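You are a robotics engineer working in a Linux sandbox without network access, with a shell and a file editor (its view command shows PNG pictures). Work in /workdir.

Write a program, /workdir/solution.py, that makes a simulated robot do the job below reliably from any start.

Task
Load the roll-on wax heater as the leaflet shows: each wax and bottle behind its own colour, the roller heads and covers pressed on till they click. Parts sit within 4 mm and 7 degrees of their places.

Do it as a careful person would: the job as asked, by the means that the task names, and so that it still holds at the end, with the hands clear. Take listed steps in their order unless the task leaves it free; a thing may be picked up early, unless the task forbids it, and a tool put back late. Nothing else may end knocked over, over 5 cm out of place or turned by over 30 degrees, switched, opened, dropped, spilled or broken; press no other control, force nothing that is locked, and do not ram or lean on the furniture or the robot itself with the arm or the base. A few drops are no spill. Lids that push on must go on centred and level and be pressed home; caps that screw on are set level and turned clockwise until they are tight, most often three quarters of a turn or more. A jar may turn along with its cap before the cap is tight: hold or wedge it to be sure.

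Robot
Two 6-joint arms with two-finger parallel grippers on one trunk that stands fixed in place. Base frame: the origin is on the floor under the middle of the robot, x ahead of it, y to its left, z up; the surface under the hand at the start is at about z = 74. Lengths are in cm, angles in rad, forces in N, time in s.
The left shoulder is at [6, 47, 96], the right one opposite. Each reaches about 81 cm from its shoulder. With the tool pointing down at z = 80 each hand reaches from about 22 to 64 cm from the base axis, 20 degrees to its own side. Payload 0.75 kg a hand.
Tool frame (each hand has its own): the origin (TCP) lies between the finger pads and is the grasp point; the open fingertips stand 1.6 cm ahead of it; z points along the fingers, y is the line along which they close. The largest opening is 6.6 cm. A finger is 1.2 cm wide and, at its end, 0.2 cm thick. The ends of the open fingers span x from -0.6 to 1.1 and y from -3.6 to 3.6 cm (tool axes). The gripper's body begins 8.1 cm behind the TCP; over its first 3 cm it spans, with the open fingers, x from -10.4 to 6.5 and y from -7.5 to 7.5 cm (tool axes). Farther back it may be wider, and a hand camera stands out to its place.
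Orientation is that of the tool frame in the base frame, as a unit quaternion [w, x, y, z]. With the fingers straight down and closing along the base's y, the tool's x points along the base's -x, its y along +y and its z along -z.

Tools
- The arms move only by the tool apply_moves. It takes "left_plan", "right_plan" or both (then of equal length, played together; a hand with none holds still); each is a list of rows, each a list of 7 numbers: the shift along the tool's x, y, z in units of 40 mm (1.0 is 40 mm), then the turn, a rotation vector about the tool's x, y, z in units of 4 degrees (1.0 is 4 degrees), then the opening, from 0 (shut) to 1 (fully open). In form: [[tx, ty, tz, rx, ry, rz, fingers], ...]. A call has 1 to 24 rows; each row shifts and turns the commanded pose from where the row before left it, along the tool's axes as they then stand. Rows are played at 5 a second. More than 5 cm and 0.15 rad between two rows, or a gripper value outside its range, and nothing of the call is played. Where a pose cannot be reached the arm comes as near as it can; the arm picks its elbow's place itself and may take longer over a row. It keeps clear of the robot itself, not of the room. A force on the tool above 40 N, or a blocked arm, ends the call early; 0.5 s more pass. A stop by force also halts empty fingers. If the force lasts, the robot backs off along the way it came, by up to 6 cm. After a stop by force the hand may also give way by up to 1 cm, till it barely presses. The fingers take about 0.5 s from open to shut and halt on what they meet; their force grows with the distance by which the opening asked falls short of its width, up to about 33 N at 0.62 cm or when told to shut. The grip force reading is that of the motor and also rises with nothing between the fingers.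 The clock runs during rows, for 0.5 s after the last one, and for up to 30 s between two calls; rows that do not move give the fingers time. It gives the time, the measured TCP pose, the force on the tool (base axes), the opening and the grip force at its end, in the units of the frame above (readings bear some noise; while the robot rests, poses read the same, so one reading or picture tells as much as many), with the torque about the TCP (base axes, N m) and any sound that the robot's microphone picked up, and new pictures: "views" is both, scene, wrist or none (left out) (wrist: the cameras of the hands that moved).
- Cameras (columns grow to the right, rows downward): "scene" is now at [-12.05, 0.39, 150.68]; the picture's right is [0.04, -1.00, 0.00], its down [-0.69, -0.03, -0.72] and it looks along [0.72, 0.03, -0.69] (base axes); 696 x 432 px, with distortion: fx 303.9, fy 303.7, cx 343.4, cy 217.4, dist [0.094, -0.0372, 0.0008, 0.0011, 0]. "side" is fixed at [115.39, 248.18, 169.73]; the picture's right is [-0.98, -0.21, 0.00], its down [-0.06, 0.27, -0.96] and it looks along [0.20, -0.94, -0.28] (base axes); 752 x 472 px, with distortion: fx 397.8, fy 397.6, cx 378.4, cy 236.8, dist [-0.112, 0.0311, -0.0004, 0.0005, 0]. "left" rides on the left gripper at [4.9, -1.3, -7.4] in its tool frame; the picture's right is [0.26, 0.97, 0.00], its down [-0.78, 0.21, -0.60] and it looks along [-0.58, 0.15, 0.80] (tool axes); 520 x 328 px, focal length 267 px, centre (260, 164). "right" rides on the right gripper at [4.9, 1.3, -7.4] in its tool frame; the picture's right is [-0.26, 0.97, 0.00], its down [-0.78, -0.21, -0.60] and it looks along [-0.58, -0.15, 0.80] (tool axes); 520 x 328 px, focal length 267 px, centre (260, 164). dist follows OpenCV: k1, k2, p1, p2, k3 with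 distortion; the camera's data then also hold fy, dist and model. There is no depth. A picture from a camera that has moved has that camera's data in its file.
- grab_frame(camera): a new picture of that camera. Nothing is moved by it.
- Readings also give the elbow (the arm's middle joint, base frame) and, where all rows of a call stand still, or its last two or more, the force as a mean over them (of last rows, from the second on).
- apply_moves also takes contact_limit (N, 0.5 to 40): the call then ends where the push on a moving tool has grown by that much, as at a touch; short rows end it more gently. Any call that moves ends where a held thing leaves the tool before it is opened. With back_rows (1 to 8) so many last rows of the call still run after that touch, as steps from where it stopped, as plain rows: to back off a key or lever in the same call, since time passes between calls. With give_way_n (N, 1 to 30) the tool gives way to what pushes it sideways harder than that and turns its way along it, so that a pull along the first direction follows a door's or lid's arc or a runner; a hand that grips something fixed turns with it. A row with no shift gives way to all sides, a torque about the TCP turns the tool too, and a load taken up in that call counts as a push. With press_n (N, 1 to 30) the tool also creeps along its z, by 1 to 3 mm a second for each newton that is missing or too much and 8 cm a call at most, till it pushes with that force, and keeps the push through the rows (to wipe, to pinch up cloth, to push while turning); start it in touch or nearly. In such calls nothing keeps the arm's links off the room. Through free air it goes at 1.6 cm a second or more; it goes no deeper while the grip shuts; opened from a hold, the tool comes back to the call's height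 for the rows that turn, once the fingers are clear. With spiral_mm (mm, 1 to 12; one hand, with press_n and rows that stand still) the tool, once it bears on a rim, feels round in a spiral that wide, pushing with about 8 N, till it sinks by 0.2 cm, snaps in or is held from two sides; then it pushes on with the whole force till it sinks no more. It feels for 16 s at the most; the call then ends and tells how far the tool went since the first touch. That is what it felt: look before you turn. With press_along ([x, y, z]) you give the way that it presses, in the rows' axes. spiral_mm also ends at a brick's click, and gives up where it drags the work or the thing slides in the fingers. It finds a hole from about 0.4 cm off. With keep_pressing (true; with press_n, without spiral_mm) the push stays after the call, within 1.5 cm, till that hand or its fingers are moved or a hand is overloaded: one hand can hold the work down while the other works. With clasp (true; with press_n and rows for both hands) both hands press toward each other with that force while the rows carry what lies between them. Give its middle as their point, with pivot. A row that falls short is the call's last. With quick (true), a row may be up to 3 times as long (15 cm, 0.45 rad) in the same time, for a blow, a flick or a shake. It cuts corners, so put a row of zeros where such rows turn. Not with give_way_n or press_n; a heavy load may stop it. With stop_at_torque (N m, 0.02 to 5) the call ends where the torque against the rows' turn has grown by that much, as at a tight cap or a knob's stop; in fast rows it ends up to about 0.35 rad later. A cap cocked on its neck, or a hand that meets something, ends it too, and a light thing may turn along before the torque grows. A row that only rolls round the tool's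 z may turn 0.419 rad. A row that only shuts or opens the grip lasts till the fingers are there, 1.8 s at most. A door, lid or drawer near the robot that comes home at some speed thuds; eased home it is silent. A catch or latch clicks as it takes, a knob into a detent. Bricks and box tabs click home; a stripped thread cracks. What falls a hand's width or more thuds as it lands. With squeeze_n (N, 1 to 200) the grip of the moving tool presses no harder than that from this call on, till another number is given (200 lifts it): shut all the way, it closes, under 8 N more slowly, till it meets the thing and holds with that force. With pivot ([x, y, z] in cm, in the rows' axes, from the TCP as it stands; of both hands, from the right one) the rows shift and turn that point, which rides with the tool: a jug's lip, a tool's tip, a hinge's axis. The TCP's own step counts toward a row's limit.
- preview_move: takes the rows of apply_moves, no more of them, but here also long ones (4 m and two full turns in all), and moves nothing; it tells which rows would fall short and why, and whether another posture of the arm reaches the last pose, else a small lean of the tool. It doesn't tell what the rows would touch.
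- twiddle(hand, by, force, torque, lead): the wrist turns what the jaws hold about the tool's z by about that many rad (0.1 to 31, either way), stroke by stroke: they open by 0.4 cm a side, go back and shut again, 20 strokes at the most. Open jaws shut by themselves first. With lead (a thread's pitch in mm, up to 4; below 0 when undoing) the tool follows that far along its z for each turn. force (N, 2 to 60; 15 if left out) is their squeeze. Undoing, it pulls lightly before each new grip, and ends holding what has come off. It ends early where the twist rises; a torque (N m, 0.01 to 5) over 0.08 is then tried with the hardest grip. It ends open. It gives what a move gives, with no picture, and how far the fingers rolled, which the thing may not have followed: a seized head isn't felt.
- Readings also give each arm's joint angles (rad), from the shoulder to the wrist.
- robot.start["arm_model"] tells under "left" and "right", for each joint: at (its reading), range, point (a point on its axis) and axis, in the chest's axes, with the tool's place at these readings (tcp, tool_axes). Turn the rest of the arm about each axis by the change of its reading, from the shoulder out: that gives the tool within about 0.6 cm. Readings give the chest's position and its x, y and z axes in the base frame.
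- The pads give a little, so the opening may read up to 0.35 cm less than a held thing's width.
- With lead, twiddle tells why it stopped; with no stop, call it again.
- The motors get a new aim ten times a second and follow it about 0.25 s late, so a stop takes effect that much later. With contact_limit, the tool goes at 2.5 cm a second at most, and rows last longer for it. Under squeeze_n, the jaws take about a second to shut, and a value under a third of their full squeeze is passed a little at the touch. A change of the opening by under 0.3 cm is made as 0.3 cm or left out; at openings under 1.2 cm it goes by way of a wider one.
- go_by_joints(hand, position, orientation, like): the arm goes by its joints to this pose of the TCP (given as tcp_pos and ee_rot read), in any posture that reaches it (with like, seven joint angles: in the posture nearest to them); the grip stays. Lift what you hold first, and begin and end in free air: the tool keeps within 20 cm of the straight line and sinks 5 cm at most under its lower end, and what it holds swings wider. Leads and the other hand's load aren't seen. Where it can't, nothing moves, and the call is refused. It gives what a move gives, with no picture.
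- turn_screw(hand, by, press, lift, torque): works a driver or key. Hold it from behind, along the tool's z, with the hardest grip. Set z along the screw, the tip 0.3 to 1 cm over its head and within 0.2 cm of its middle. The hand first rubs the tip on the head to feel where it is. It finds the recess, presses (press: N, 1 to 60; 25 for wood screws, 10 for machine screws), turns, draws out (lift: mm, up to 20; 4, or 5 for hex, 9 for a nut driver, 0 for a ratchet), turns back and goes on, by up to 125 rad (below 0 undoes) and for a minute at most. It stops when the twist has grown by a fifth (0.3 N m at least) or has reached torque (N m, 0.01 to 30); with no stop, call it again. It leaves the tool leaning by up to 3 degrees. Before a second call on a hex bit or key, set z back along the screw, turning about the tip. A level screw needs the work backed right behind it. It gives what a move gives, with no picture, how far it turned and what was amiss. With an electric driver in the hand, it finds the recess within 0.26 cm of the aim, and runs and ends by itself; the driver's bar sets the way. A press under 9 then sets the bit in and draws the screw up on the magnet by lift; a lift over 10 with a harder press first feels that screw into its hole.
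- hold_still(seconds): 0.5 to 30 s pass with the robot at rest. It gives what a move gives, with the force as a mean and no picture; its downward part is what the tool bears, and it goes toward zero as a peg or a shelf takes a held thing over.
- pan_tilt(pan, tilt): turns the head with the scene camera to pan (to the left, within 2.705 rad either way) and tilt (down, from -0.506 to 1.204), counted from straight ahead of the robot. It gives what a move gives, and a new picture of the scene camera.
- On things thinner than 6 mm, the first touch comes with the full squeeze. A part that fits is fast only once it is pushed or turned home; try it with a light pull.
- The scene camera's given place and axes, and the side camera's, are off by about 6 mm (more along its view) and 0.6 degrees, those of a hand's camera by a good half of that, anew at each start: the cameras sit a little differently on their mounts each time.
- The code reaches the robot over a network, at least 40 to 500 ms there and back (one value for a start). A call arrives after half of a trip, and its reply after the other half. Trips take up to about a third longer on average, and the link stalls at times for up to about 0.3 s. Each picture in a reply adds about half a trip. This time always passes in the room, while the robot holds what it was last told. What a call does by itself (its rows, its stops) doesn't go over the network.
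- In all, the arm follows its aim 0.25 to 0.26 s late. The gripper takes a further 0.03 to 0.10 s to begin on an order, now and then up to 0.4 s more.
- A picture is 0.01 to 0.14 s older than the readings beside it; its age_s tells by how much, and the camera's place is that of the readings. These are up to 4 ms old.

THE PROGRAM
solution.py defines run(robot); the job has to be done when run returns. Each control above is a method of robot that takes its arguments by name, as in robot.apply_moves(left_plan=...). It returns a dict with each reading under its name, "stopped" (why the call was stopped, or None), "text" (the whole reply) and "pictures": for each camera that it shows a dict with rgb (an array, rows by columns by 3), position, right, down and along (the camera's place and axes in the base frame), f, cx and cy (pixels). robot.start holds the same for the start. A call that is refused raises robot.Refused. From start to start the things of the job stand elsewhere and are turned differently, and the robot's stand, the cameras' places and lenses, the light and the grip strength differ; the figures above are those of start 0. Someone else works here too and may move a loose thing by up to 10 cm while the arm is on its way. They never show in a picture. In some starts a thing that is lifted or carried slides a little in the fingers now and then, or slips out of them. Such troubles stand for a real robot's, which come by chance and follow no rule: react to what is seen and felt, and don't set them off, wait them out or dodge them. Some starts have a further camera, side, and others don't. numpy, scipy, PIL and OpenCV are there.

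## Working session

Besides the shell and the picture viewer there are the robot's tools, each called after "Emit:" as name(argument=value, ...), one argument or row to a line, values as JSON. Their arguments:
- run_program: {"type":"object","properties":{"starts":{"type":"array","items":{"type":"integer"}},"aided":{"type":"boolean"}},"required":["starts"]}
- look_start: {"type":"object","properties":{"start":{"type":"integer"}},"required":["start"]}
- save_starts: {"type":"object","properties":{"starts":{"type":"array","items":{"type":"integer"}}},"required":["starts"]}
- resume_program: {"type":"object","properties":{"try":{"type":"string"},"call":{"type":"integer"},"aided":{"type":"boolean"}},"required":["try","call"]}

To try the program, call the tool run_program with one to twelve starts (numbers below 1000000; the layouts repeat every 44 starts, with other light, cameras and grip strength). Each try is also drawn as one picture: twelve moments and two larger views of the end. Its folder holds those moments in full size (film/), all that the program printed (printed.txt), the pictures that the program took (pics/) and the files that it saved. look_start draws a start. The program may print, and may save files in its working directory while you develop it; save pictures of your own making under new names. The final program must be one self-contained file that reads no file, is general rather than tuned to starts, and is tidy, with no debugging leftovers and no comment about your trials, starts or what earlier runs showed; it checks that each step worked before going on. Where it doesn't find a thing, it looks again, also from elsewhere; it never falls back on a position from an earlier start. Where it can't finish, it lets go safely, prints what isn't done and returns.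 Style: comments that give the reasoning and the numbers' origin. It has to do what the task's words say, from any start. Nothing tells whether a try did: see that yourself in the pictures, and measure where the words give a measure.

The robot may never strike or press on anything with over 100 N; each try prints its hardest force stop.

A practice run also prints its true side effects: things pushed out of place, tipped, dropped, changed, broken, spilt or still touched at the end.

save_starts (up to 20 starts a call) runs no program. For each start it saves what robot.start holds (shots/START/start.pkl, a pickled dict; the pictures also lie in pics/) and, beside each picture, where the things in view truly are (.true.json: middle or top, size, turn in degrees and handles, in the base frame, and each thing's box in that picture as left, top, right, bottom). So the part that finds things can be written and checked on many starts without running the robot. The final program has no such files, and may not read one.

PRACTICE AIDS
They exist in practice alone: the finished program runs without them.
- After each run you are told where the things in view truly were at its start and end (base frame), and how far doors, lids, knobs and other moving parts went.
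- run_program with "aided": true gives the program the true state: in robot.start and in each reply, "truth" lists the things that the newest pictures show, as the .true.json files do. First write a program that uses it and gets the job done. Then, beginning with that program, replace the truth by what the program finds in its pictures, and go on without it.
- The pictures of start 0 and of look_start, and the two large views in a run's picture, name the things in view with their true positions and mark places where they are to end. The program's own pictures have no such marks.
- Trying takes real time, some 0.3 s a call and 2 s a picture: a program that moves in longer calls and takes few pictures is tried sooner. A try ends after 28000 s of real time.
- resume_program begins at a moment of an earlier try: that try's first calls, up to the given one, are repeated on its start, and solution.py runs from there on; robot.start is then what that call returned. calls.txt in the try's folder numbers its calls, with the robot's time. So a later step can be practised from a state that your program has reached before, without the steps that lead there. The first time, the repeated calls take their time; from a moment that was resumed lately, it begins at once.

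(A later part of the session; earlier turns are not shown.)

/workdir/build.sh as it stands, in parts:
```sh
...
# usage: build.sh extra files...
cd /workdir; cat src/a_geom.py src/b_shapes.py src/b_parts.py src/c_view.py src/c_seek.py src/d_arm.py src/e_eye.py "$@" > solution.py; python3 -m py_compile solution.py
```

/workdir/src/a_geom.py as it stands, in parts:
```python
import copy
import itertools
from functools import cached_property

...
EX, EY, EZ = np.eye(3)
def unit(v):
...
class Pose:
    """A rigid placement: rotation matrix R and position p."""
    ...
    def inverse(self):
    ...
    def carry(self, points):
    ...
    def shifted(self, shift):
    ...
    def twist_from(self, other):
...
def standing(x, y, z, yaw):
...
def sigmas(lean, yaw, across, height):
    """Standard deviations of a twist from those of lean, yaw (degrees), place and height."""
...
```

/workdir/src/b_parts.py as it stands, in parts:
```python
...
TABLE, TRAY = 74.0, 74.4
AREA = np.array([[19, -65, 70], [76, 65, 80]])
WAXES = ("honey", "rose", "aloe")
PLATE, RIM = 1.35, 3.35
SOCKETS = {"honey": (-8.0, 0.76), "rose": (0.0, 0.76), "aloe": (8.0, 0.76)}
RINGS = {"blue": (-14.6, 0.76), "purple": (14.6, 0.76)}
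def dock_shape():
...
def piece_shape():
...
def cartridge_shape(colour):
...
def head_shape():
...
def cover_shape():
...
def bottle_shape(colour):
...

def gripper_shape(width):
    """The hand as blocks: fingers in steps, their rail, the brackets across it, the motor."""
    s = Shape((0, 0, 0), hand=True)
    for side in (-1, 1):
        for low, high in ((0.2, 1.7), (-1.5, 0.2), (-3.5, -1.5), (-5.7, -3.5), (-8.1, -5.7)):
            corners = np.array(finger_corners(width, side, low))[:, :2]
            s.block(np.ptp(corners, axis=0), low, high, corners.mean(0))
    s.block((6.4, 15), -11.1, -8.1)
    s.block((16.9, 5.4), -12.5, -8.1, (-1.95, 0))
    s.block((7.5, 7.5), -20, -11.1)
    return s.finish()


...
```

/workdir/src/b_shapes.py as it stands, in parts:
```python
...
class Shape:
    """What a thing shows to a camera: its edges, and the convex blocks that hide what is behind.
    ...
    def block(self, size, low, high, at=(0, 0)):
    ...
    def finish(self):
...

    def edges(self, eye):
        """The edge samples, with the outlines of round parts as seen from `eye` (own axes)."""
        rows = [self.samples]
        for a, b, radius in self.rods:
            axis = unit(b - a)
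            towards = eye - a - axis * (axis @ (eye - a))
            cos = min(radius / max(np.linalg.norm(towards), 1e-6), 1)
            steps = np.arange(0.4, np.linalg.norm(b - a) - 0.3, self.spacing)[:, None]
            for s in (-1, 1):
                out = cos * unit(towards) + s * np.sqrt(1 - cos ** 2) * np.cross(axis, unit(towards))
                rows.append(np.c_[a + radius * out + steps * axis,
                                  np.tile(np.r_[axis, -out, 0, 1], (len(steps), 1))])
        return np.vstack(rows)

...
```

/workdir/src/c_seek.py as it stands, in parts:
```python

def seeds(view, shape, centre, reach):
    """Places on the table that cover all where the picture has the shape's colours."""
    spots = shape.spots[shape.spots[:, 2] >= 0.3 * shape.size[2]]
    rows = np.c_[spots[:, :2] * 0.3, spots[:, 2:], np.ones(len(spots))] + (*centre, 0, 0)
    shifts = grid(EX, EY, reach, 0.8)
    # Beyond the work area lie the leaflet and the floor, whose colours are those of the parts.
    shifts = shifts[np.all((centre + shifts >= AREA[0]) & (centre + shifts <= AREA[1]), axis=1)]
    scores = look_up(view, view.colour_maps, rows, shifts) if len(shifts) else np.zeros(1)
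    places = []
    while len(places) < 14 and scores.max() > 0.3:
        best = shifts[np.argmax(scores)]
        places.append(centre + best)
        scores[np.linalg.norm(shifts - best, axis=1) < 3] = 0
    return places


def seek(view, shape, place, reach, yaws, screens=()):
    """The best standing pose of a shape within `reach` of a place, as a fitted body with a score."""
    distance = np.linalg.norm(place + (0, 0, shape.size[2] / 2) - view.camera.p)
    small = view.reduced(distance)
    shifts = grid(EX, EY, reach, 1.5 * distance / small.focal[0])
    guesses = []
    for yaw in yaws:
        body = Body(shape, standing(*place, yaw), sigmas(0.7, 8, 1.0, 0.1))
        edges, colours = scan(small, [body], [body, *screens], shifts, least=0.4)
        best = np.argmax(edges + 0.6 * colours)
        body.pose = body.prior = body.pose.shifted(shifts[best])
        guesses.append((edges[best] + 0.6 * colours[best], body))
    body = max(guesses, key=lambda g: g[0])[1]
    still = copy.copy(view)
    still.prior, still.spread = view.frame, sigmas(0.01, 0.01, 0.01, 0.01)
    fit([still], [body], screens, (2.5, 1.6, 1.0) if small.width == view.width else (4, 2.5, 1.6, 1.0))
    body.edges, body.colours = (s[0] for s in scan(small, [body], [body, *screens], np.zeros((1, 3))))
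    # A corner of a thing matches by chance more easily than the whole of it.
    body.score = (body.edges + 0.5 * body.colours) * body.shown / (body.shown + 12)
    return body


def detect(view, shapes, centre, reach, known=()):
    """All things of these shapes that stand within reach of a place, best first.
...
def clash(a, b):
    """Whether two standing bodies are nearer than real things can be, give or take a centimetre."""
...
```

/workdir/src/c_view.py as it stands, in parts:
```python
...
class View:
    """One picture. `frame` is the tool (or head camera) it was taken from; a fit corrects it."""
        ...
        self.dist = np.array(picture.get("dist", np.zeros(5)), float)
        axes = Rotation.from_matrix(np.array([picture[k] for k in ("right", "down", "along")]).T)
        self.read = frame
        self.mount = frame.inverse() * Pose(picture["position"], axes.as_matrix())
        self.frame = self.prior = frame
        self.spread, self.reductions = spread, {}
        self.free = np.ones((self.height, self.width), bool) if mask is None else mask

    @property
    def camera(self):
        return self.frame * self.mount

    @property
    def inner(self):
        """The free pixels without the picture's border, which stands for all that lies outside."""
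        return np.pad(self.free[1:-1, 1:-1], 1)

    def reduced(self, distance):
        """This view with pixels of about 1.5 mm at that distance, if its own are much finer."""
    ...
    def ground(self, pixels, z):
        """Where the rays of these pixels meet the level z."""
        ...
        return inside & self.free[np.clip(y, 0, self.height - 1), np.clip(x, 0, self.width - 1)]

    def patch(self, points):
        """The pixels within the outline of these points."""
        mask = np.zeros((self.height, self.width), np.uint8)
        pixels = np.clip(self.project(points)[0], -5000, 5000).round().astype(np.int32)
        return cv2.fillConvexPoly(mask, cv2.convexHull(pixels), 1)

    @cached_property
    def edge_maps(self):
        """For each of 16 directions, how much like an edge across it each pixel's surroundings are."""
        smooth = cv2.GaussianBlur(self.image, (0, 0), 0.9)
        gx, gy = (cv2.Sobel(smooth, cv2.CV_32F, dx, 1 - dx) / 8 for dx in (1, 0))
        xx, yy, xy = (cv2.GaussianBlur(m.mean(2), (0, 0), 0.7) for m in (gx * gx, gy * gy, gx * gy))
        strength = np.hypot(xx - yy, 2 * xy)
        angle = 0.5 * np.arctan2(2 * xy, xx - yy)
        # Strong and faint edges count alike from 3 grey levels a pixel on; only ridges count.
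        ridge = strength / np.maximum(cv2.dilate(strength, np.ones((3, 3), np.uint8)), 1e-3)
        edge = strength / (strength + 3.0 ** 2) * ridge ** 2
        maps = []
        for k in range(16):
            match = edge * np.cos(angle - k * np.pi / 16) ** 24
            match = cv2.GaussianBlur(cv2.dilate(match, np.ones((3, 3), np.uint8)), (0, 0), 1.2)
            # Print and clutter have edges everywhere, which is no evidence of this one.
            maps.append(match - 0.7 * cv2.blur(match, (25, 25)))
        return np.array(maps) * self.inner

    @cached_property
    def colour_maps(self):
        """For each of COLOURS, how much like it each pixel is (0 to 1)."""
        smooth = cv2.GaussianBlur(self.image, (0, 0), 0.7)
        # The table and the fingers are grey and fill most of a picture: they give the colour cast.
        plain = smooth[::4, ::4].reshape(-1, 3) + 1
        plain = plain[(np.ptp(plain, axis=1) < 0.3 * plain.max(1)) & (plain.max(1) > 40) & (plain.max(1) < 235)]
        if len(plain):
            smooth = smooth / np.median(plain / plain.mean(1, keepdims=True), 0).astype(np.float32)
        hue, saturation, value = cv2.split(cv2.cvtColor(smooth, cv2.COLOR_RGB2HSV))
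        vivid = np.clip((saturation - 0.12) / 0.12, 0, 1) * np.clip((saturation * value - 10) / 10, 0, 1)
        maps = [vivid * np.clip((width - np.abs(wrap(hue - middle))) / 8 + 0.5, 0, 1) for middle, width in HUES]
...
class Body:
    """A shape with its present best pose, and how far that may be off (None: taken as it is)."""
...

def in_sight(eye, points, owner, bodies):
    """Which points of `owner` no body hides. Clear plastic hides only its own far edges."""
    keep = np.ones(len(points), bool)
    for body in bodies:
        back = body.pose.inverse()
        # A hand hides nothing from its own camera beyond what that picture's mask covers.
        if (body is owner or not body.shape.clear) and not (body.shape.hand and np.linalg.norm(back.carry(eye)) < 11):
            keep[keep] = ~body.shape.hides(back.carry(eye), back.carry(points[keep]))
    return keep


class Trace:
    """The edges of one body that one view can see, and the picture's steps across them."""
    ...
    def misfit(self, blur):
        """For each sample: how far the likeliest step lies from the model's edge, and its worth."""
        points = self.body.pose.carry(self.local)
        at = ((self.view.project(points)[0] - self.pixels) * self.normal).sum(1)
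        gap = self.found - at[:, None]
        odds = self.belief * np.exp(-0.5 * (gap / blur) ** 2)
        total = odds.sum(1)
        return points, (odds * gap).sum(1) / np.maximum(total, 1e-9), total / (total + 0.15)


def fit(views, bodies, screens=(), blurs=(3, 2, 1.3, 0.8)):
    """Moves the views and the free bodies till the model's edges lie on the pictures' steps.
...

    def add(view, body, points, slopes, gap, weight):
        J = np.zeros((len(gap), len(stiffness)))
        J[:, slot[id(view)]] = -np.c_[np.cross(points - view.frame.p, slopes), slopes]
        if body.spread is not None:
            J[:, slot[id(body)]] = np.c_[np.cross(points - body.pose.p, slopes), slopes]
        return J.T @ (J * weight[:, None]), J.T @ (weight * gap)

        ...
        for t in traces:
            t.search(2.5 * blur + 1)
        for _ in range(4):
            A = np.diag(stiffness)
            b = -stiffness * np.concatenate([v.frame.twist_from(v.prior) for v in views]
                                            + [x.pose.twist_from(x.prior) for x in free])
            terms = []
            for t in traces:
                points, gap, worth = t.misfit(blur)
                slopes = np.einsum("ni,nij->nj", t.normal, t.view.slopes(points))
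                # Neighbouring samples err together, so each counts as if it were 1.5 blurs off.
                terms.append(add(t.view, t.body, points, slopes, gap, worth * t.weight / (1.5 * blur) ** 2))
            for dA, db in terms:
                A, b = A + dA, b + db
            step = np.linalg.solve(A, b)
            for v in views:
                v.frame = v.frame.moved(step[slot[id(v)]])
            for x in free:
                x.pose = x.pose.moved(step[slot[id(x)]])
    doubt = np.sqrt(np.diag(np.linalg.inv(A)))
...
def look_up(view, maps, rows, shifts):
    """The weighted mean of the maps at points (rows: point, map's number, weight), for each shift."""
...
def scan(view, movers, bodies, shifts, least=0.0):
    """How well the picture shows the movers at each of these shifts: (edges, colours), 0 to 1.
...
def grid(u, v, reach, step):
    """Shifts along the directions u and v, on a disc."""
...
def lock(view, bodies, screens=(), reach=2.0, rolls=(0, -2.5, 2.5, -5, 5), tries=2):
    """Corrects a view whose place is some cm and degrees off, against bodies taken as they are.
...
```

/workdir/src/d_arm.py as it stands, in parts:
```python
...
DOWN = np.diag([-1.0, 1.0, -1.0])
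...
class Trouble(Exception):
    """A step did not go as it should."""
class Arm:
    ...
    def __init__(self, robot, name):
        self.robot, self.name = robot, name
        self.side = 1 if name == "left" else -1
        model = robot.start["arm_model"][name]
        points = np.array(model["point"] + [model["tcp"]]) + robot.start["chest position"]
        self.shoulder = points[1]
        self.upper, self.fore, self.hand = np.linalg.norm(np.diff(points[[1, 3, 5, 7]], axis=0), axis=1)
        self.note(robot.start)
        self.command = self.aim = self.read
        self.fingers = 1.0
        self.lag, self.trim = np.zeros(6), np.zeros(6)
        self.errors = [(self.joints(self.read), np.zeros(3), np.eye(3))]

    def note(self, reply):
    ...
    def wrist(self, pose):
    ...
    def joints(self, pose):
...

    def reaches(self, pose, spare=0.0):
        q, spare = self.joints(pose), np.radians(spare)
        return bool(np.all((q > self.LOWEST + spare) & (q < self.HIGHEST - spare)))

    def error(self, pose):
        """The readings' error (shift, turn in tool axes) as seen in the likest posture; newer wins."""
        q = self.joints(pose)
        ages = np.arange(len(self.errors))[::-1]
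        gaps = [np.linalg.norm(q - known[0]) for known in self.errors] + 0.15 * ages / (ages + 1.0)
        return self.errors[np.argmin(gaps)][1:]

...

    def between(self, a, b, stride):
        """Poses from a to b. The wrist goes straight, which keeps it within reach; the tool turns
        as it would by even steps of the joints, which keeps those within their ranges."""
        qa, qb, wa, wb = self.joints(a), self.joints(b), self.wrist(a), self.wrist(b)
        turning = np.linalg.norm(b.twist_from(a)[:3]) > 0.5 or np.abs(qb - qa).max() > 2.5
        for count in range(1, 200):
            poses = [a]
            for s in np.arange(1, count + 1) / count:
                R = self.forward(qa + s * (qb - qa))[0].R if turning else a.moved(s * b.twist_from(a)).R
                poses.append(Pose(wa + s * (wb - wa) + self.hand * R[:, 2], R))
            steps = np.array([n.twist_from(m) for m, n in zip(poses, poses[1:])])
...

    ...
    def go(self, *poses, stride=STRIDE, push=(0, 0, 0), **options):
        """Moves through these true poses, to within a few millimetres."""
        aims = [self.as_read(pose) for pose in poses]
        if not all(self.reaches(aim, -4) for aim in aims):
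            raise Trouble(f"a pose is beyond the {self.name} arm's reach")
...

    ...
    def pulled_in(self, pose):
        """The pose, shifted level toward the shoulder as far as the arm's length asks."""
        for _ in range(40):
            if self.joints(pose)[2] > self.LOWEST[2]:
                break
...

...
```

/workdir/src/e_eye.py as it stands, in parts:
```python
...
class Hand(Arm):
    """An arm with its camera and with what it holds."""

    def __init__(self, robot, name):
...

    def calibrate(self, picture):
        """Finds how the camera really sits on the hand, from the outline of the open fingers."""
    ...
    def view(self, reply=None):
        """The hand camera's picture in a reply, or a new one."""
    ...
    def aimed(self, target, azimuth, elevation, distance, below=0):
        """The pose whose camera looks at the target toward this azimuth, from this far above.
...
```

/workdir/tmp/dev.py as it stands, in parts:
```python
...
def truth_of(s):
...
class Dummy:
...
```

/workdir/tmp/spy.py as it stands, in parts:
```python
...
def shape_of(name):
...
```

```bash
cd /workdir && python3 - <<'EOF'
s=open('src/c_seek.py').read()
a=s.index('def seeds'); b=s.index('def seek(')
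s=s[:a]+'''def seeds(view, shape, centre, reach):
    """Places on the table that cover all where the picture has the shape's colours."""
    shifts = grid(EX, EY, reach, 0.7)
    # Beyond the work area lie the leaflet and the floor, whose colours are those of the parts.
    shifts = shifts[np.all((centre + shifts >= AREA[0]) & (centre + shifts <= AREA[1]), axis=1)]
    scores = np.zeros(len(shifts))
    for yaw in range(0, 180, 45) if len(shifts) else ():
        rows = np.c_[standing(*centre, yaw).carry(shape.spots[:, :3]), shape.spots[:, 3], np.ones(len(shape.spots))]
        scores = np.maximum(scores, look_up(view, view.colour_maps, rows, shifts))
    places = []
    while len(places) < 20 and scores.max(initial=0) > 0.35:
        best = shifts[np.argmax(scores)]
        places.append(centre + best)
        scores[np.linalg.norm(shifts - best, axis=1) < 3] = 0
    return places


'''+s[b:]
open('src/c_seek.py','w').write(s)
EOF
(OMP_NUM_THREADS=1 python3 tmp/t8.py 1 3 5 8 11 >tmp/o1 & OMP_NUM_THREADS=1 python3 tmp/t8.py 14 20 30 32 34 > tmp/o2; wait); cat tmp/o1 tmp/o2 | grep -v dock | sed 's/    / /g; s/|| \([0-9.]*\)([^;]*;/|| \1;/g'
```

```text
 piece  0.87(0.3,1) 0.84(0.2,1) 0.81(0.4,1); cover  0.79(0.1,1) 0.72(0.1,1) 0.70(0.2,1) || 0.49; roller  0.82(0.5,0) 0.73(0.4,-0) 0.60(0.3,-0) || 0.56; honey  0.83(0.1,0) || 0.57; rose  0.80(0.3,1); aloe  0.83(0.1,0); clean  0.81(0.5,0); oil  0.80(0.5,0);
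 32.815069913864136
 piece  0.69(0.5,-1) 0.68(0.8,-1) 0.66(0.3,-1); cover  0.83(0.9,-0) 0.83(0.8,0) 0.79(0.8,0) || 0.54; roller  0.77(0.2,0) 0.71(0.9,-0) 0.71(0.2,-0); honey  0.84(0.1,0) || 0.65; rose  0.82(0.2,-0); aloe  0.87(0.1,1); clean  0.74(0.6,0); oil  0.77(1.2,0);
 37.73810386657715
 piece  0.84(0.4,-0) 0.68(0.4,-1) 0.67(0.3,-2); cover  0.84(0.1,-0) 0.79(0.0,-1) 0.78(0.2,-1) || 0.46; roller  0.71(0.3,1) 0.71(0.2,-1) 0.66(0.4,-0); honey  0.81(0.1,0) || 0.59; rose  0.75(0.1,0); aloe  0.80(0.0,1); clean  0.78(0.1,0); oil  0.77(0.3,0);
 37.016032695770264
 piece  0.75(0.2,2) 0.73(0.6,1) 0.65(0.2,-0); cover  0.89(0.2,1) 0.84(0.3,0) 0.83(0.2,-0) || 0.53; roller  0.76(0.3,-1) 0.75(0.7,-1) 0.71(0.2,-1); honey  0.79(0.4,-1) || 0.69; rose  0.75(0.6,-1); aloe  0.83(0.3,-1); clean  0.77(0.1,0); oil  0.77(1.0,0);
 37.46586346626282
 piece  0.82(0.3,1) 0.77(0.4,1) 0.76(0.6,0); cover  0.85(0.1,-1) 0.85(0.3,-0) 0.81(0.4,0); roller  0.76(0.3,-0) 0.71(0.2,-0) 0.69(0.3,2) || 0.47; honey  0.79(0.3,-0); rose  0.76(0.1,0); aloe  0.81(0.3,-0); clean  0.76(0.1,0); oil  0.74(0.3,0);
 30.027376174926758
 piece  0.82(0.6,-0) 0.78(0.7,2) 0.66(0.9,-1); cover  0.88(0.5,0) 0.85(0.6,-1) 0.79(0.6,-1) || 0.50; roller  0.76(0.0,-1) 0.75(0.1,-1) 0.75(0.1,0); honey  0.81(0.1,-1); rose  0.84(0.2,2); aloe  0.86(0.1,-1); clean  0.76(0.2,0); oil  0.73(0.1,0);
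 39.455809116363525
 piece  0.77(0.2,-3) 0.77(0.4,-2) 0.73(0.7,-3); cover  0.88(0.2,-4) 0.81(0.2,-3) 0.79(0.4,-4) || 0.57; roller  0.76(0.4,1) 0.74(0.4,2) 0.74(0.3,1); honey  0.82(0.1,1) || 0.67; rose  0.77(0.1,2); aloe  0.76(0.2,1); clean  0.81(1.0,0); oil  0.77(0.5,0);
 37.98050594329834
 piece  0.84(0.2,1) 0.73(0.3,1) 0.69(0.5,1); cover  0.84(0.3,1) 0.81(0.3,1) 0.79(0.3,0) || 0.52; roller  0.79(0.2,-0) 0.75(0.1,-0) 0.75(0.1,-0); honey  0.80(0.1,1) || 0.57; rose  0.78(0.1,4); aloe  0.82(0.1,-1); clean  0.77(0.2,0); oil  0.81(0.1,0);
 26.967060327529907
 piece  0.82(0.3,1) 0.75(0.5,1) 0.69(0.7,-0); cover  0.87(0.3,1) 0.81(0.1,0) 0.81(0.1,1) || 0.53; roller  0.79(0.5,-2) 0.77(0.7,-2) 0.73(0.8,-2); honey  0.79(0.8,-1); rose  0.80(0.7,1); aloe  0.86(0.7,-2); clean  0.77(0.2,0); oil  0.70(0.5,0);
 27.05372452735901
 piece  0.82(0.5,1) 0.81(0.3,2) 0.70(0.7,3); cover  0.87(0.2,1) 0.79(0.6,1) 0.76(0.4,1) || 0.56; roller  0.75(0.6,5) 0.74(1.1,5) 0.74(0.8,6) || 0.49; honey  0.80(1.0,6); rose  0.80(1.7,6); aloe  0.78(0.5,6) || 0.47; clean  0.79(0.4,0); oil  0.78(1.0,0);
 37.553666830062866
```

```bash
cd /workdir && cat > tmp/t11.py <<'EOF'
exec(open('/workdir/tmp/dev.py').read())
st=pickle.load(open('shots/0/start.pkl','rb')); h=Hand(Dummy(st),'left'); print(h.upper,h.fore,h.hand,h.shoulder)
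names={}
for s in range(40):
    for t in truth_of(s):
        if not shape_of(t['name']): names.setdefault(t['name'],[]).append([*t['centre'],*t['size'],t['yaw']])
for n,v in names.items():
    v=np.array(v); print(n,len(v),v.min(0),v.max(0))
print(truth_of(0)[0])
EOF
python3 tmp/t11.py; python3 -c "
import pickle
r=pickle.load(open('/workdir/runs/007_start0/log.pkl','rb'))[-1]; print(r.keys()); print(r['text'][:900])"
```

```text
30.586416919933594 29.996418119502202 19.97282654007691 [ 6.   47.   95.99]
heater tray 23 [ 49.7  26.4  74.6  23.   29.    1.2 -95. ] [ 60.1  46.6  74.6  23.   29.    1.2 -84. ]
wax tray 14 [ 49.5 -38.5  74.6  23.   29.    1.2 -99. ] [ 59.5 -18.1  74.6  23.   29.    1.2 -87. ]
{'name': 'wax heater dock', 'centre': [50.2, -6.1, 75.7], 'size': [34.5, 9.8, 3.4], 'yaw': 23.0, 'tilt': 0, 'foot_top_z': [74.0, 77.4], 'box': [34, 26, 186, 225]}
dict_keys(['stopped', 'text', 'time', 'left_tcp_pos', 'left_ee_rot', 'left_force', 'left_ft_torque', 'left_opening', 'left_gripper_force', 'left_joint angles', 'left_elbow', 'right_tcp_pos', 'right_ee_rot', 'right_force', 'right_ft_torque', 'right_opening', 'right_gripper_force', 'right_joint angles', 'right_elbow', "right joints allow a turn about the tool's z of", 'chest position', 'chest axes', 'head pan, tilt', 'truth', 'pictures', 'tag', 'call', 'args'])
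time: 96.6
left_tcp_pos: [24.24, 54.93, 99.75]
left_ee_rot: [0.002, 0.0, 1.0, -0.011]
left_force: [-0.4, 0.1, 0.0]
left_ft_torque: [-0.01, -0.01, 0.01]
left_opening: 6.59
left_gripper_force: 0.2
left_joint angles: [-0.433, -0.511, 0.0, 2.262, 0.021, 1.398, -0.436]
left_elbow: [-2.59, 43.01, 125.11]
right_tcp_pos: [30.07, -21.96, 100.14]
right_ee_rot: [0.006, 0.0, 1.0, 0.007]
right_force: [2.8, 2.2, -0.1]
right_ft_torque: [-0.07, 0.04, -0.04]
right_opening: 6.59
right_gripper_force: 0.1
right_joint angles: [0.805, -0.033, 0.0, 1.806, 0.002, 1.349, 0.803]
right_elbow: [9.49, -43.4, 126.2]
right joints allow a turn about the tool's z of: [2.269, -3.84]
chest position: [0.0, -0.0, 95.99]
chest axes: [[1.0, 0.0, 0.0], [0.0, 1.0, 0.0], [0.0, 0.0, 1.0]]
head pan, tilt: [0.044, 0.764]
```

```bash
cd /workdir && python3 - <<'EOF'
s=open('src/b_shapes.py').read()
s=s.replace('''    def edges(self, eye):''','''    @cached_property
    def hull(self):
        """Points along the edges of the blocks, at most 1.5 cm apart."""
        points = []
        for x, y, half_x, half_y, low, high, is_round in self.blocks:
            half = np.array([half_x, half_y, (high - low) / 2])
            lattice = np.array(list(itertools.product(*(np.linspace(-1, 1, 2 + int(h / 0.75)) for h in half))))
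            lattice = lattice[(np.abs(lattice) == 1).sum(1) >= 2]
            if is_round:
                lattice[:, :2] = unit(lattice[:, :2])
            points.append(lattice * half + (x, y, (low + high) / 2))
        return np.vstack(points)

    def distance(self, points):
        """From the nearest of these points (own axes) to the nearest block."""
        b = self.blocks
        flat = np.abs(points[:, None, :2] - b[:, :2])
        level = np.where(b[:, 6], np.maximum(np.linalg.norm(flat, axis=2) - b[:, 2], 0),
                         np.linalg.norm(np.maximum(flat - b[:, 2:4], 0), axis=2))
        height = np.maximum(np.maximum(b[:, 4] - points[:, 2:], points[:, 2:] - b[:, 5]), 0)
        return np.hypot(level, height).min()

    def edges(self, eye):''')
open('src/b_shapes.py','w').write(s)

s=open('src/b_parts.py').read()
s=s.replace("AREA = np.array([[19, -65, 70], [76, 65, 80]])","AREA = np.array([[19, -58, 70], [76, 60, 80]])")
s=s.replace('''def gripper_shape(width):
    """The hand as blocks: fingers in steps, their rail, the brackets across it, the motor."""
    s = Shape((0, 0, 0), hand=True)''','''def block_shape(size):
    s = Shape(size)
    s.block(size[:2], 0, size[2])
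    return s.finish()


@lru_cache
def gripper_shape(width):
    """The hand as blocks: fingers in steps, their rail, the brackets across it, the motor."""
    s = Shape((21, 15, -20), hand=True)''')
open('src/b_parts.py','w').write(s)
s=open('src/a_geom.py').read()
s=s.replace("import cached_property","import cached_property, lru_cache")
open('src/a_geom.py','w').write(s)

s=open('src/c_view.py').read()
s=s.replace('''def in_sight(eye''','''def gap(movers, obstacles, enough=5.0):
    """The least distance between two sets of bodies, or `enough` if it is more."""
    for a, b in itertools.product(movers, obstacles):
        reach = (np.linalg.norm(a.shape.size) + np.linalg.norm(b.shape.size)) / 2
        if np.linalg.norm(a.middle - b.middle) < reach + enough:
            enough = min(enough, *(x.shape.distance((x.pose.inverse() * y.pose).carry(y.shape.hull))
                                   for x, y in ((a, b), (b, a))))
    return enough


def in_sight(eye''')
# 'gap' is a function now
s=s.replace("gap = self.found - at[:, None]","miss = self.found - at[:, None]").replace("np.exp(-0.5 * (gap / blur) ** 2)","np.exp(-0.5 * (miss / blur) ** 2)").replace("(odds * gap).sum(1)","(odds * miss).sum(1)")
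s=s.replace("slopes, gap, weight)","slopes, miss, weight)").replace("J = np.zeros((len(gap)","J = np.zeros((len(miss)").replace("(weight * gap)","(weight * miss)").replace("points, gap, worth = t.misfit","points, miss, worth = t.misfit").replace("slopes, gap, worth","slopes, miss, worth")
open('src/c_view.py','w').write(s)

s=open('src/c_seek.py').read()
s=s.replace('''    body.edges, body.colours = (s[0] for s in scan(small, [body], [body, *screens], np.zeros((1, 3))))
    # A corner of a thing matches by chance more easily than the whole of it.
    body.score = (body.edges + 0.5 * body.colours) * body.shown / (body.shown + 12)
    return body
''','''    rate(view, body, screens)
    return body


def rate(view, body, screens):
    """Leaves on a fitted body a score, and `real`: whether both its edges and colours are there."""
    small = view.reduced(np.linalg.norm(body.middle - view.camera.p))
    body.edges, body.colours = (s[0] for s in scan(small, [body], [body, *screens], np.zeros((1, 3))))
    # A corner of a thing matches by chance more easily than the whole of it.
    body.score = (body.edges + 0.5 * body.colours) * body.shown / (body.shown + 12)
    body.real = body.score > 0.45 and body.edges > 0.25 and body.colours > 0.3
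    return body.real
''')
s=s.replace('''        if body.score > 0.45 and body.edges > 0.25 and body.colours > 0.3 and (own & taken).sum() < 0.7 * own.sum() \\
                and not any(clash(body, other) for other in [*kept, *known]):''','''        if body.real and (own & taken).sum() < 0.7 * own.sum() \\
                and not any(clash(body, other) for other in [*kept, *known]):''')
open('src/c_seek.py','w').write(s)

s=open('src/d_arm.py').read()
s=s.replace('''        self.errors = [(self.joints(self.read), np.zeros(3), np.eye(3))]
''','''        self.error = (np.zeros(3), np.eye(3))
        self.errors = [(self.joints(self.read), self.error)]
''')
a=s.index("    def error(self, pose):"); b=s.index("    def between(")
s=s[:a]+'''    def recalled(self, pose):
        """The readings' error (shift, turn in tool axes) as seen in the likest posture; newer wins."""
        q = self.joints(pose)
        ages = np.arange(len(self.errors))[::-1]
        gaps = [np.linalg.norm(q - known) for known, _ in self.errors] + 0.15 * ages / (ages + 5.0)
        return self.errors[np.argmin(gaps)][1]

    def learn(self, view):
        """Keeps the error of the readings that a fitted picture of this hand shows."""
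        self.error = (view.frame.p - view.read.p, view.read.R.T @ view.frame.R)
        self.errors.append((self.joints(view.read), self.error))

    def as_true(self, pose):
        return Pose(pose.p + self.error[0], pose.R @ self.error[1])

    def as_read(self, pose, error=None):
        shift, twist = error or self.error
        return Pose(pose.p - shift, pose.R @ twist.T)

    @property
    def pose(self):
        return self.as_true(self.read)

'''+s[b:]
s=s.replace('''    def reaches(self, pose, spare=0.0):
        q, spare = self.joints(pose), np.radians(spare)
''','''    def reaches(self, pose, spare=0.0):
        """Whether the arm gets to this true pose with `spare` degrees left in each joint."""
        q, spare = self.joints(self.as_read(pose)), np.radians(spare)
''')
s=s.replace("if not all(self.reaches(aim, -4) for aim in aims):","if not all(self.reaches(pose, -4) for pose in poses):")
s=s.replace("            if self.joints(pose)[2] > self.LOWEST[2]:","            if self.joints(self.as_read(pose))[2] > self.LOWEST[2] + 0.05:")
open('src/d_arm.py','w').write(s)

s=open('src/e_eye.py').read()
a=s.index("    @property\n    def body")
s=s[:a]+'''    def bodies(self, pose=None, width=None):
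        """The gripper, the forearm and what is held, as they stand now or would at this pose."""
        pose = pose or self.pose
        q = self.joints(pose)
        fore = Rotation.from_euler("ZY", [q[0], q[1] + q[2]]).as_matrix()
        bodies = [Body(gripper_shape(round(width or self.width, 1)), pose),
                  Body(self.FOREARM, Pose(self.wrist(pose) - self.fore * fore[:, 2], fore))]
        return bodies + ([Body(self.held.shape, pose * self.hold)] if self.held else [])
'''
s=s.replace('''    """An arm with its camera and with what it holds."""
''','''    """An arm with its camera and with what it holds (`hold` is that part's pose in the tool)."""
    FOREARM = block_shape((7, 7, 33))
''')
open('src/e_eye.py','w').write(s)
EOF
cat > src/f_table.py <<'EOF'


# ------------------------------------------------------------------ the table
class Kind:
    """A kind of part. Heights count from its foot.

    grip: where the fingers take it, across its thickness, as high as its faces allow.
    rest: how high it sits on what receives it. entry: how far above that it first meets it."""

    def __init__(self, name, shape, grip, rest, entry, squeeze=200, clicks=False):
        self.name, self.shape, self.grip, self.rest, self.entry = name, shape, grip, rest, entry
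        self.squeeze, self.clicks, self.thickness = squeeze, clicks, shape.size[1]
        self.yaws = range(0, 360, 30 if shape.round else 180)


class Seat:
    """A place in or on a receiver: the dock, or the part in another seat."""

    def __init__(self, name, kind, below=None, at=(0, 0)):
        self.name, self.kind, self.below = name, kind, below
        self.offset, self.part, self.done = Pose((*at, kind.rest)), None, False


def leaflet():
    """All seats in the leaflet's order. Within a step, the parts nearer in their tray come first."""
    piece = Kind("hand piece", piece_shape(), 7.0, PLATE, RIM - PLATE)
    head = Kind("roller head", head_shape(), 2.1, 9.8, 0.8, clicks=True)
    cover = Kind("cover", cover_shape(), 4.8, 7.8, 0.7, squeeze=15, clicks=True)
    pieces = {wax: Seat(f"{wax} hand piece", piece, at=SOCKETS[wax]) for wax in WAXES}
    cartridges = {wax: Seat(f"{wax} cartridge", Kind("cartridge", cartridge_shape(wax), 9.8, FLOOR, 8.5 - FLOOR),
                            pieces[wax]) for wax in ("aloe", "honey", "rose")}
    heads = [Seat(f"{wax} roller head", head, cartridges[wax]) for wax in WAXES[::-1]]
    covers = [Seat(f"{wax} cover", cover, pieces[wax]) for wax in WAXES]
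    bottles = [Seat(f"{colour} bottle", Kind("bottle", bottle_shape(colour), 6.0, PLATE, RIM - PLATE), at=at)
               for colour, at in RINGS.items()]
    return [*pieces.values(), *cartridges.values(), *heads, *covers, *bottles]


class Table:
    """What stands where, and the ways of the hands through it."""
    # The robot's own plinth, as measured in the pictures, and the height of the trays' rims.
    PLINTH = Body(block_shape((8, 130, 9.3)), Pose((13, 0, TABLE)))
    RIMS = TABLE + 1.2

    def __init__(self, robot):
        self.robot = robot
        self.hands = [Hand(robot, name) for name in ("left", "right")]
        for hand in self.hands:
            hand.calibrate(robot.start["pictures"][hand.name])
        self.seats, self.loose, self.dock = leaflet(), [], None

    def other(self, hand):
        return self.hands[hand is self.hands[0]]

    @property
    def loaded(self):
        """The dock and the parts on it."""
        return ([self.dock] if self.dock else []) + [seat.part for seat in self.seats if seat.part]

    def things(self, *without):
        return [body for body in self.loaded + self.loose if body not in without]

    def place_of(self, seat):
        return (seat.below.part if seat.below else self.dock).pose * seat.offset

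    def room(self, hand, pose, width=None, also=()):
        """How far a hand at this pose is from everything else."""
        own = hand.bodies(pose, width)
        lowest = min(body.pose.carry(body.shape.hull)[:, 2].min() for body in own)
        return gap(own, [*self.things(), self.PLINTH, *self.other(hand).bodies(), *also], lowest - self.RIMS)

    def raised(self, hand, pose, room, way=EZ, width=None):
        """The pose, moved along `way` till the hand has this much room."""
        for height in np.arange(0, 25, 0.5):
            higher = hand.pulled_in(pose.shifted(height * way))
            if self.room(hand, higher, width) >= room:
                break
        return higher

    def travel(self, hand, goal, **options):
        """Brings a hand to a pose in free air, by the lowest way that keeps 2.5 cm from everything."""
        hand.error = hand.recalled(goal)
        start = hand.as_true(hand.aim)
        least = min(2.5, self.room(hand, start) - 0.2, self.room(hand, goal) - 0.2)
        routes = []
        for rise in (None, 0, 3, 6, 10, 15):
            route = [goal]
            if rise is not None:
                top = max(start.p[2], goal.p[2]) + rise
                route = [hand.pulled_in(pose.shifted((top - pose.p[2]) * EZ)) for pose in (start, goal)] + route
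            if not all(hand.reaches(pose, -3) for pose in route):
                continue
            poses = [pose for a, b in zip([start] + route, route) for pose in hand.between(a, b, 2.5)]
            # Only the first and last 4 cm may be as tight as the ends are.
            routes.append((min(self.room(hand, pose) - (least if min(np.linalg.norm(pose.p - end.p) for end in
                                                                     (start, goal)) < 4 else 2.5)
                               for pose in poses), route))
            if routes[-1][0] >= 0:
                break
        spare, route = max(routes, key=lambda r: r[0], default=(-np.inf, None))
        if spare < -1.2:
            raise Trouble(f"the {hand.name} hand has no free way")
        return hand.go(*route, **options)

    def park(self, hand):
        """Beside its own shoulder a hand is out of the other's way and of the head camera's view."""
        self.travel(hand, Pose((24, 52 * hand.side, 100), DOWN))
EOF
cat > src/g_survey.py <<'EOF'


class Surveyor(Table):
    """Finds the dock and the loose parts."""
    STANDING = sigmas(0.2, 10, 2, 0.1)

    def find_dock(self):
        """The head camera shows the whole table, and the dock is large enough for it."""
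        for hand in self.hands:
            self.park(hand)
        for pan, tilt in ((0, 0.9), (0.2, 1.05), (-0.2, 0.75)):
            picture = self.robot.pan_tilt(pan=pan, tilt=tilt)["pictures"]["scene"]
            view = View(picture, Pose(picture["position"]), sigmas(0.6, 0.6, 0.6, 0.6))
            shape = dock_shape()
            tries = [seek(view, shape, np.array([x, y, TABLE]), 15, range(0, 360, 6))
                     for x in (32, 52) for y in (-8, 12)]
            dock = max(tries, key=lambda body: body.edges + 0.3 * body.colours)
            if dock.support > 0.5 and dock.edges > 0.2:
                self.move_load(standing(*dock.pose.p[:2], TABLE, dock.pose.yaw), shape)
                return
        raise Trouble("the dock is not to be seen")

    def move_load(self, pose, shape=None):
        """Takes note that the dock, with all that is on it, now stands at this pose."""
        self.dock = self.dock or Body(shape, pose)
        change = pose * self.dock.pose.inverse()
        for body in self.loaded:
            body.pose = body.prior = change * body.pose

    def missing(self):
        """For each shape, how many loose parts the open seats still ask for."""
        wanted = Counter(seat.kind.shape for seat in self.seats if not seat.part)
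        return wanted - Counter(body.shape for body in self.loose)

    def survey(self, hands):
        """Finds the loose parts anew on the sides of these hands.

        From the head, parts in a row hide each other, so the hands look down on them: at places
        13 cm apart, which is the width of the view between the fingers. If that leaves parts
        missing, they look again from between these places, and at the table's near half."""
        others = [body for body in self.loose if all(body.finder is not hand for hand in hands)]
        earlier, found = self.loose, []
        for x, first, azimuth in ((55, 5, 0), (58, 11, 12), (40, 2, -12), (30, 22, 0)):
            for hand in hands:
                # What was seen before stays an obstacle till the new pictures are in.
                self.loose = earlier + found
                for y in range(first, 56, 13):
                    target = np.array([x, y * hand.side + 2, TRAY + 4])
                    pose = hand.pulled_in(hand.aimed(target, azimuth * hand.side, 66, 32))
                    found += self.look_down(hand, self.raised(hand, pose, 3), others)
                self.park(hand)
            self.loose = list(others)
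            for body in sorted(found, key=lambda b: -b.score):
                if self.missing()[body.shape] and not any(clash(body, other) for other in self.things()):
                    self.loose.append(body)
            if not self.missing() and min(body.score for body in self.loose) > 0.58:
                return
            hands, found, others = self.hands, found + others, []

    def look_down(self, hand, pose, known):
        """The loose parts in a picture from this pose, placed by what it shows of the hand's errors."""
        view = hand.view(self.travel(hand, pose, views="wrist"))
        anchors = []
        if Trace(view, self.dock, self.loaded).weight.sum() > 100:
            if lock(view, self.loaded, reach=4) > 0.55:
                anchors = [Body(self.dock.shape, self.dock.pose, sigmas(0.1, 0.7, 0.8, 0.05))]
            else:
                view.frame = view.prior
        shapes = {seat.kind.shape: None for seat in self.seats if not seat.part}
        middle = view.ground(view.centre, TRAY)[0]
        for _ in range(2):
            before = view.frame
            found = detect(view, shapes, middle, 30, self.loaded + known)
            for body in found:
                body.spread, body.finder = self.STANDING, hand
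            # That the parts stand upright on one level shows how the hand truly leans.
            fit([view], found + anchors, self.loaded[1:], (3, 2, 1.3, 1))
            if np.linalg.norm(view.frame.twist_from(before)[:3]) < np.radians(1.5):
                break
        if anchors or len(found) >= 3:
            hand.learn(view)
        return found

    def confirm(self, hand, reply, part):
        """Whether a loose part and its neighbours are still there; brings their poses up to date."""
        view = hand.view(reply)
        screens = self.things(part)
        lock(view, [part], screens, reach=2.5)
        seen = Body(part.shape, part.pose, self.STANDING)
        fit([view], [seen], screens, (2, 1.3, 1))
        if not rate(view, seen, screens):
            return False
        pairs = [(part, seen)]
        for body in self.loose:
            if body is not part and Trace(view, body, self.things()).weight.sum() > 25:
                again = seek(view, body.shape, body.pose.p, 1.8, body.pose.yaw + np.array([0, -6, 6]),
                             [seen, *self.things(part, body)])
                if again.real:
                    again.spread = self.STANDING
                    pairs.append((body, again))
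        fit([view], [new for _, new in pairs], self.things(*(old for old, _ in pairs)), (1.6, 1, 0.8))
        for old, new in pairs:
            old.pose = old.prior = new.pose
        hand.learn(view)
        return True
EOF
sed -i 's/^import itertools/import itertools\nfrom collections import Counter/' src/a_geom.py
sed -i 's/^PLATE, RIM = 1.35, 3.35/PLATE, RIM, FLOOR = 1.35, 3.35, 0.6/' src/b_parts.py
```

```text
(no output)
```

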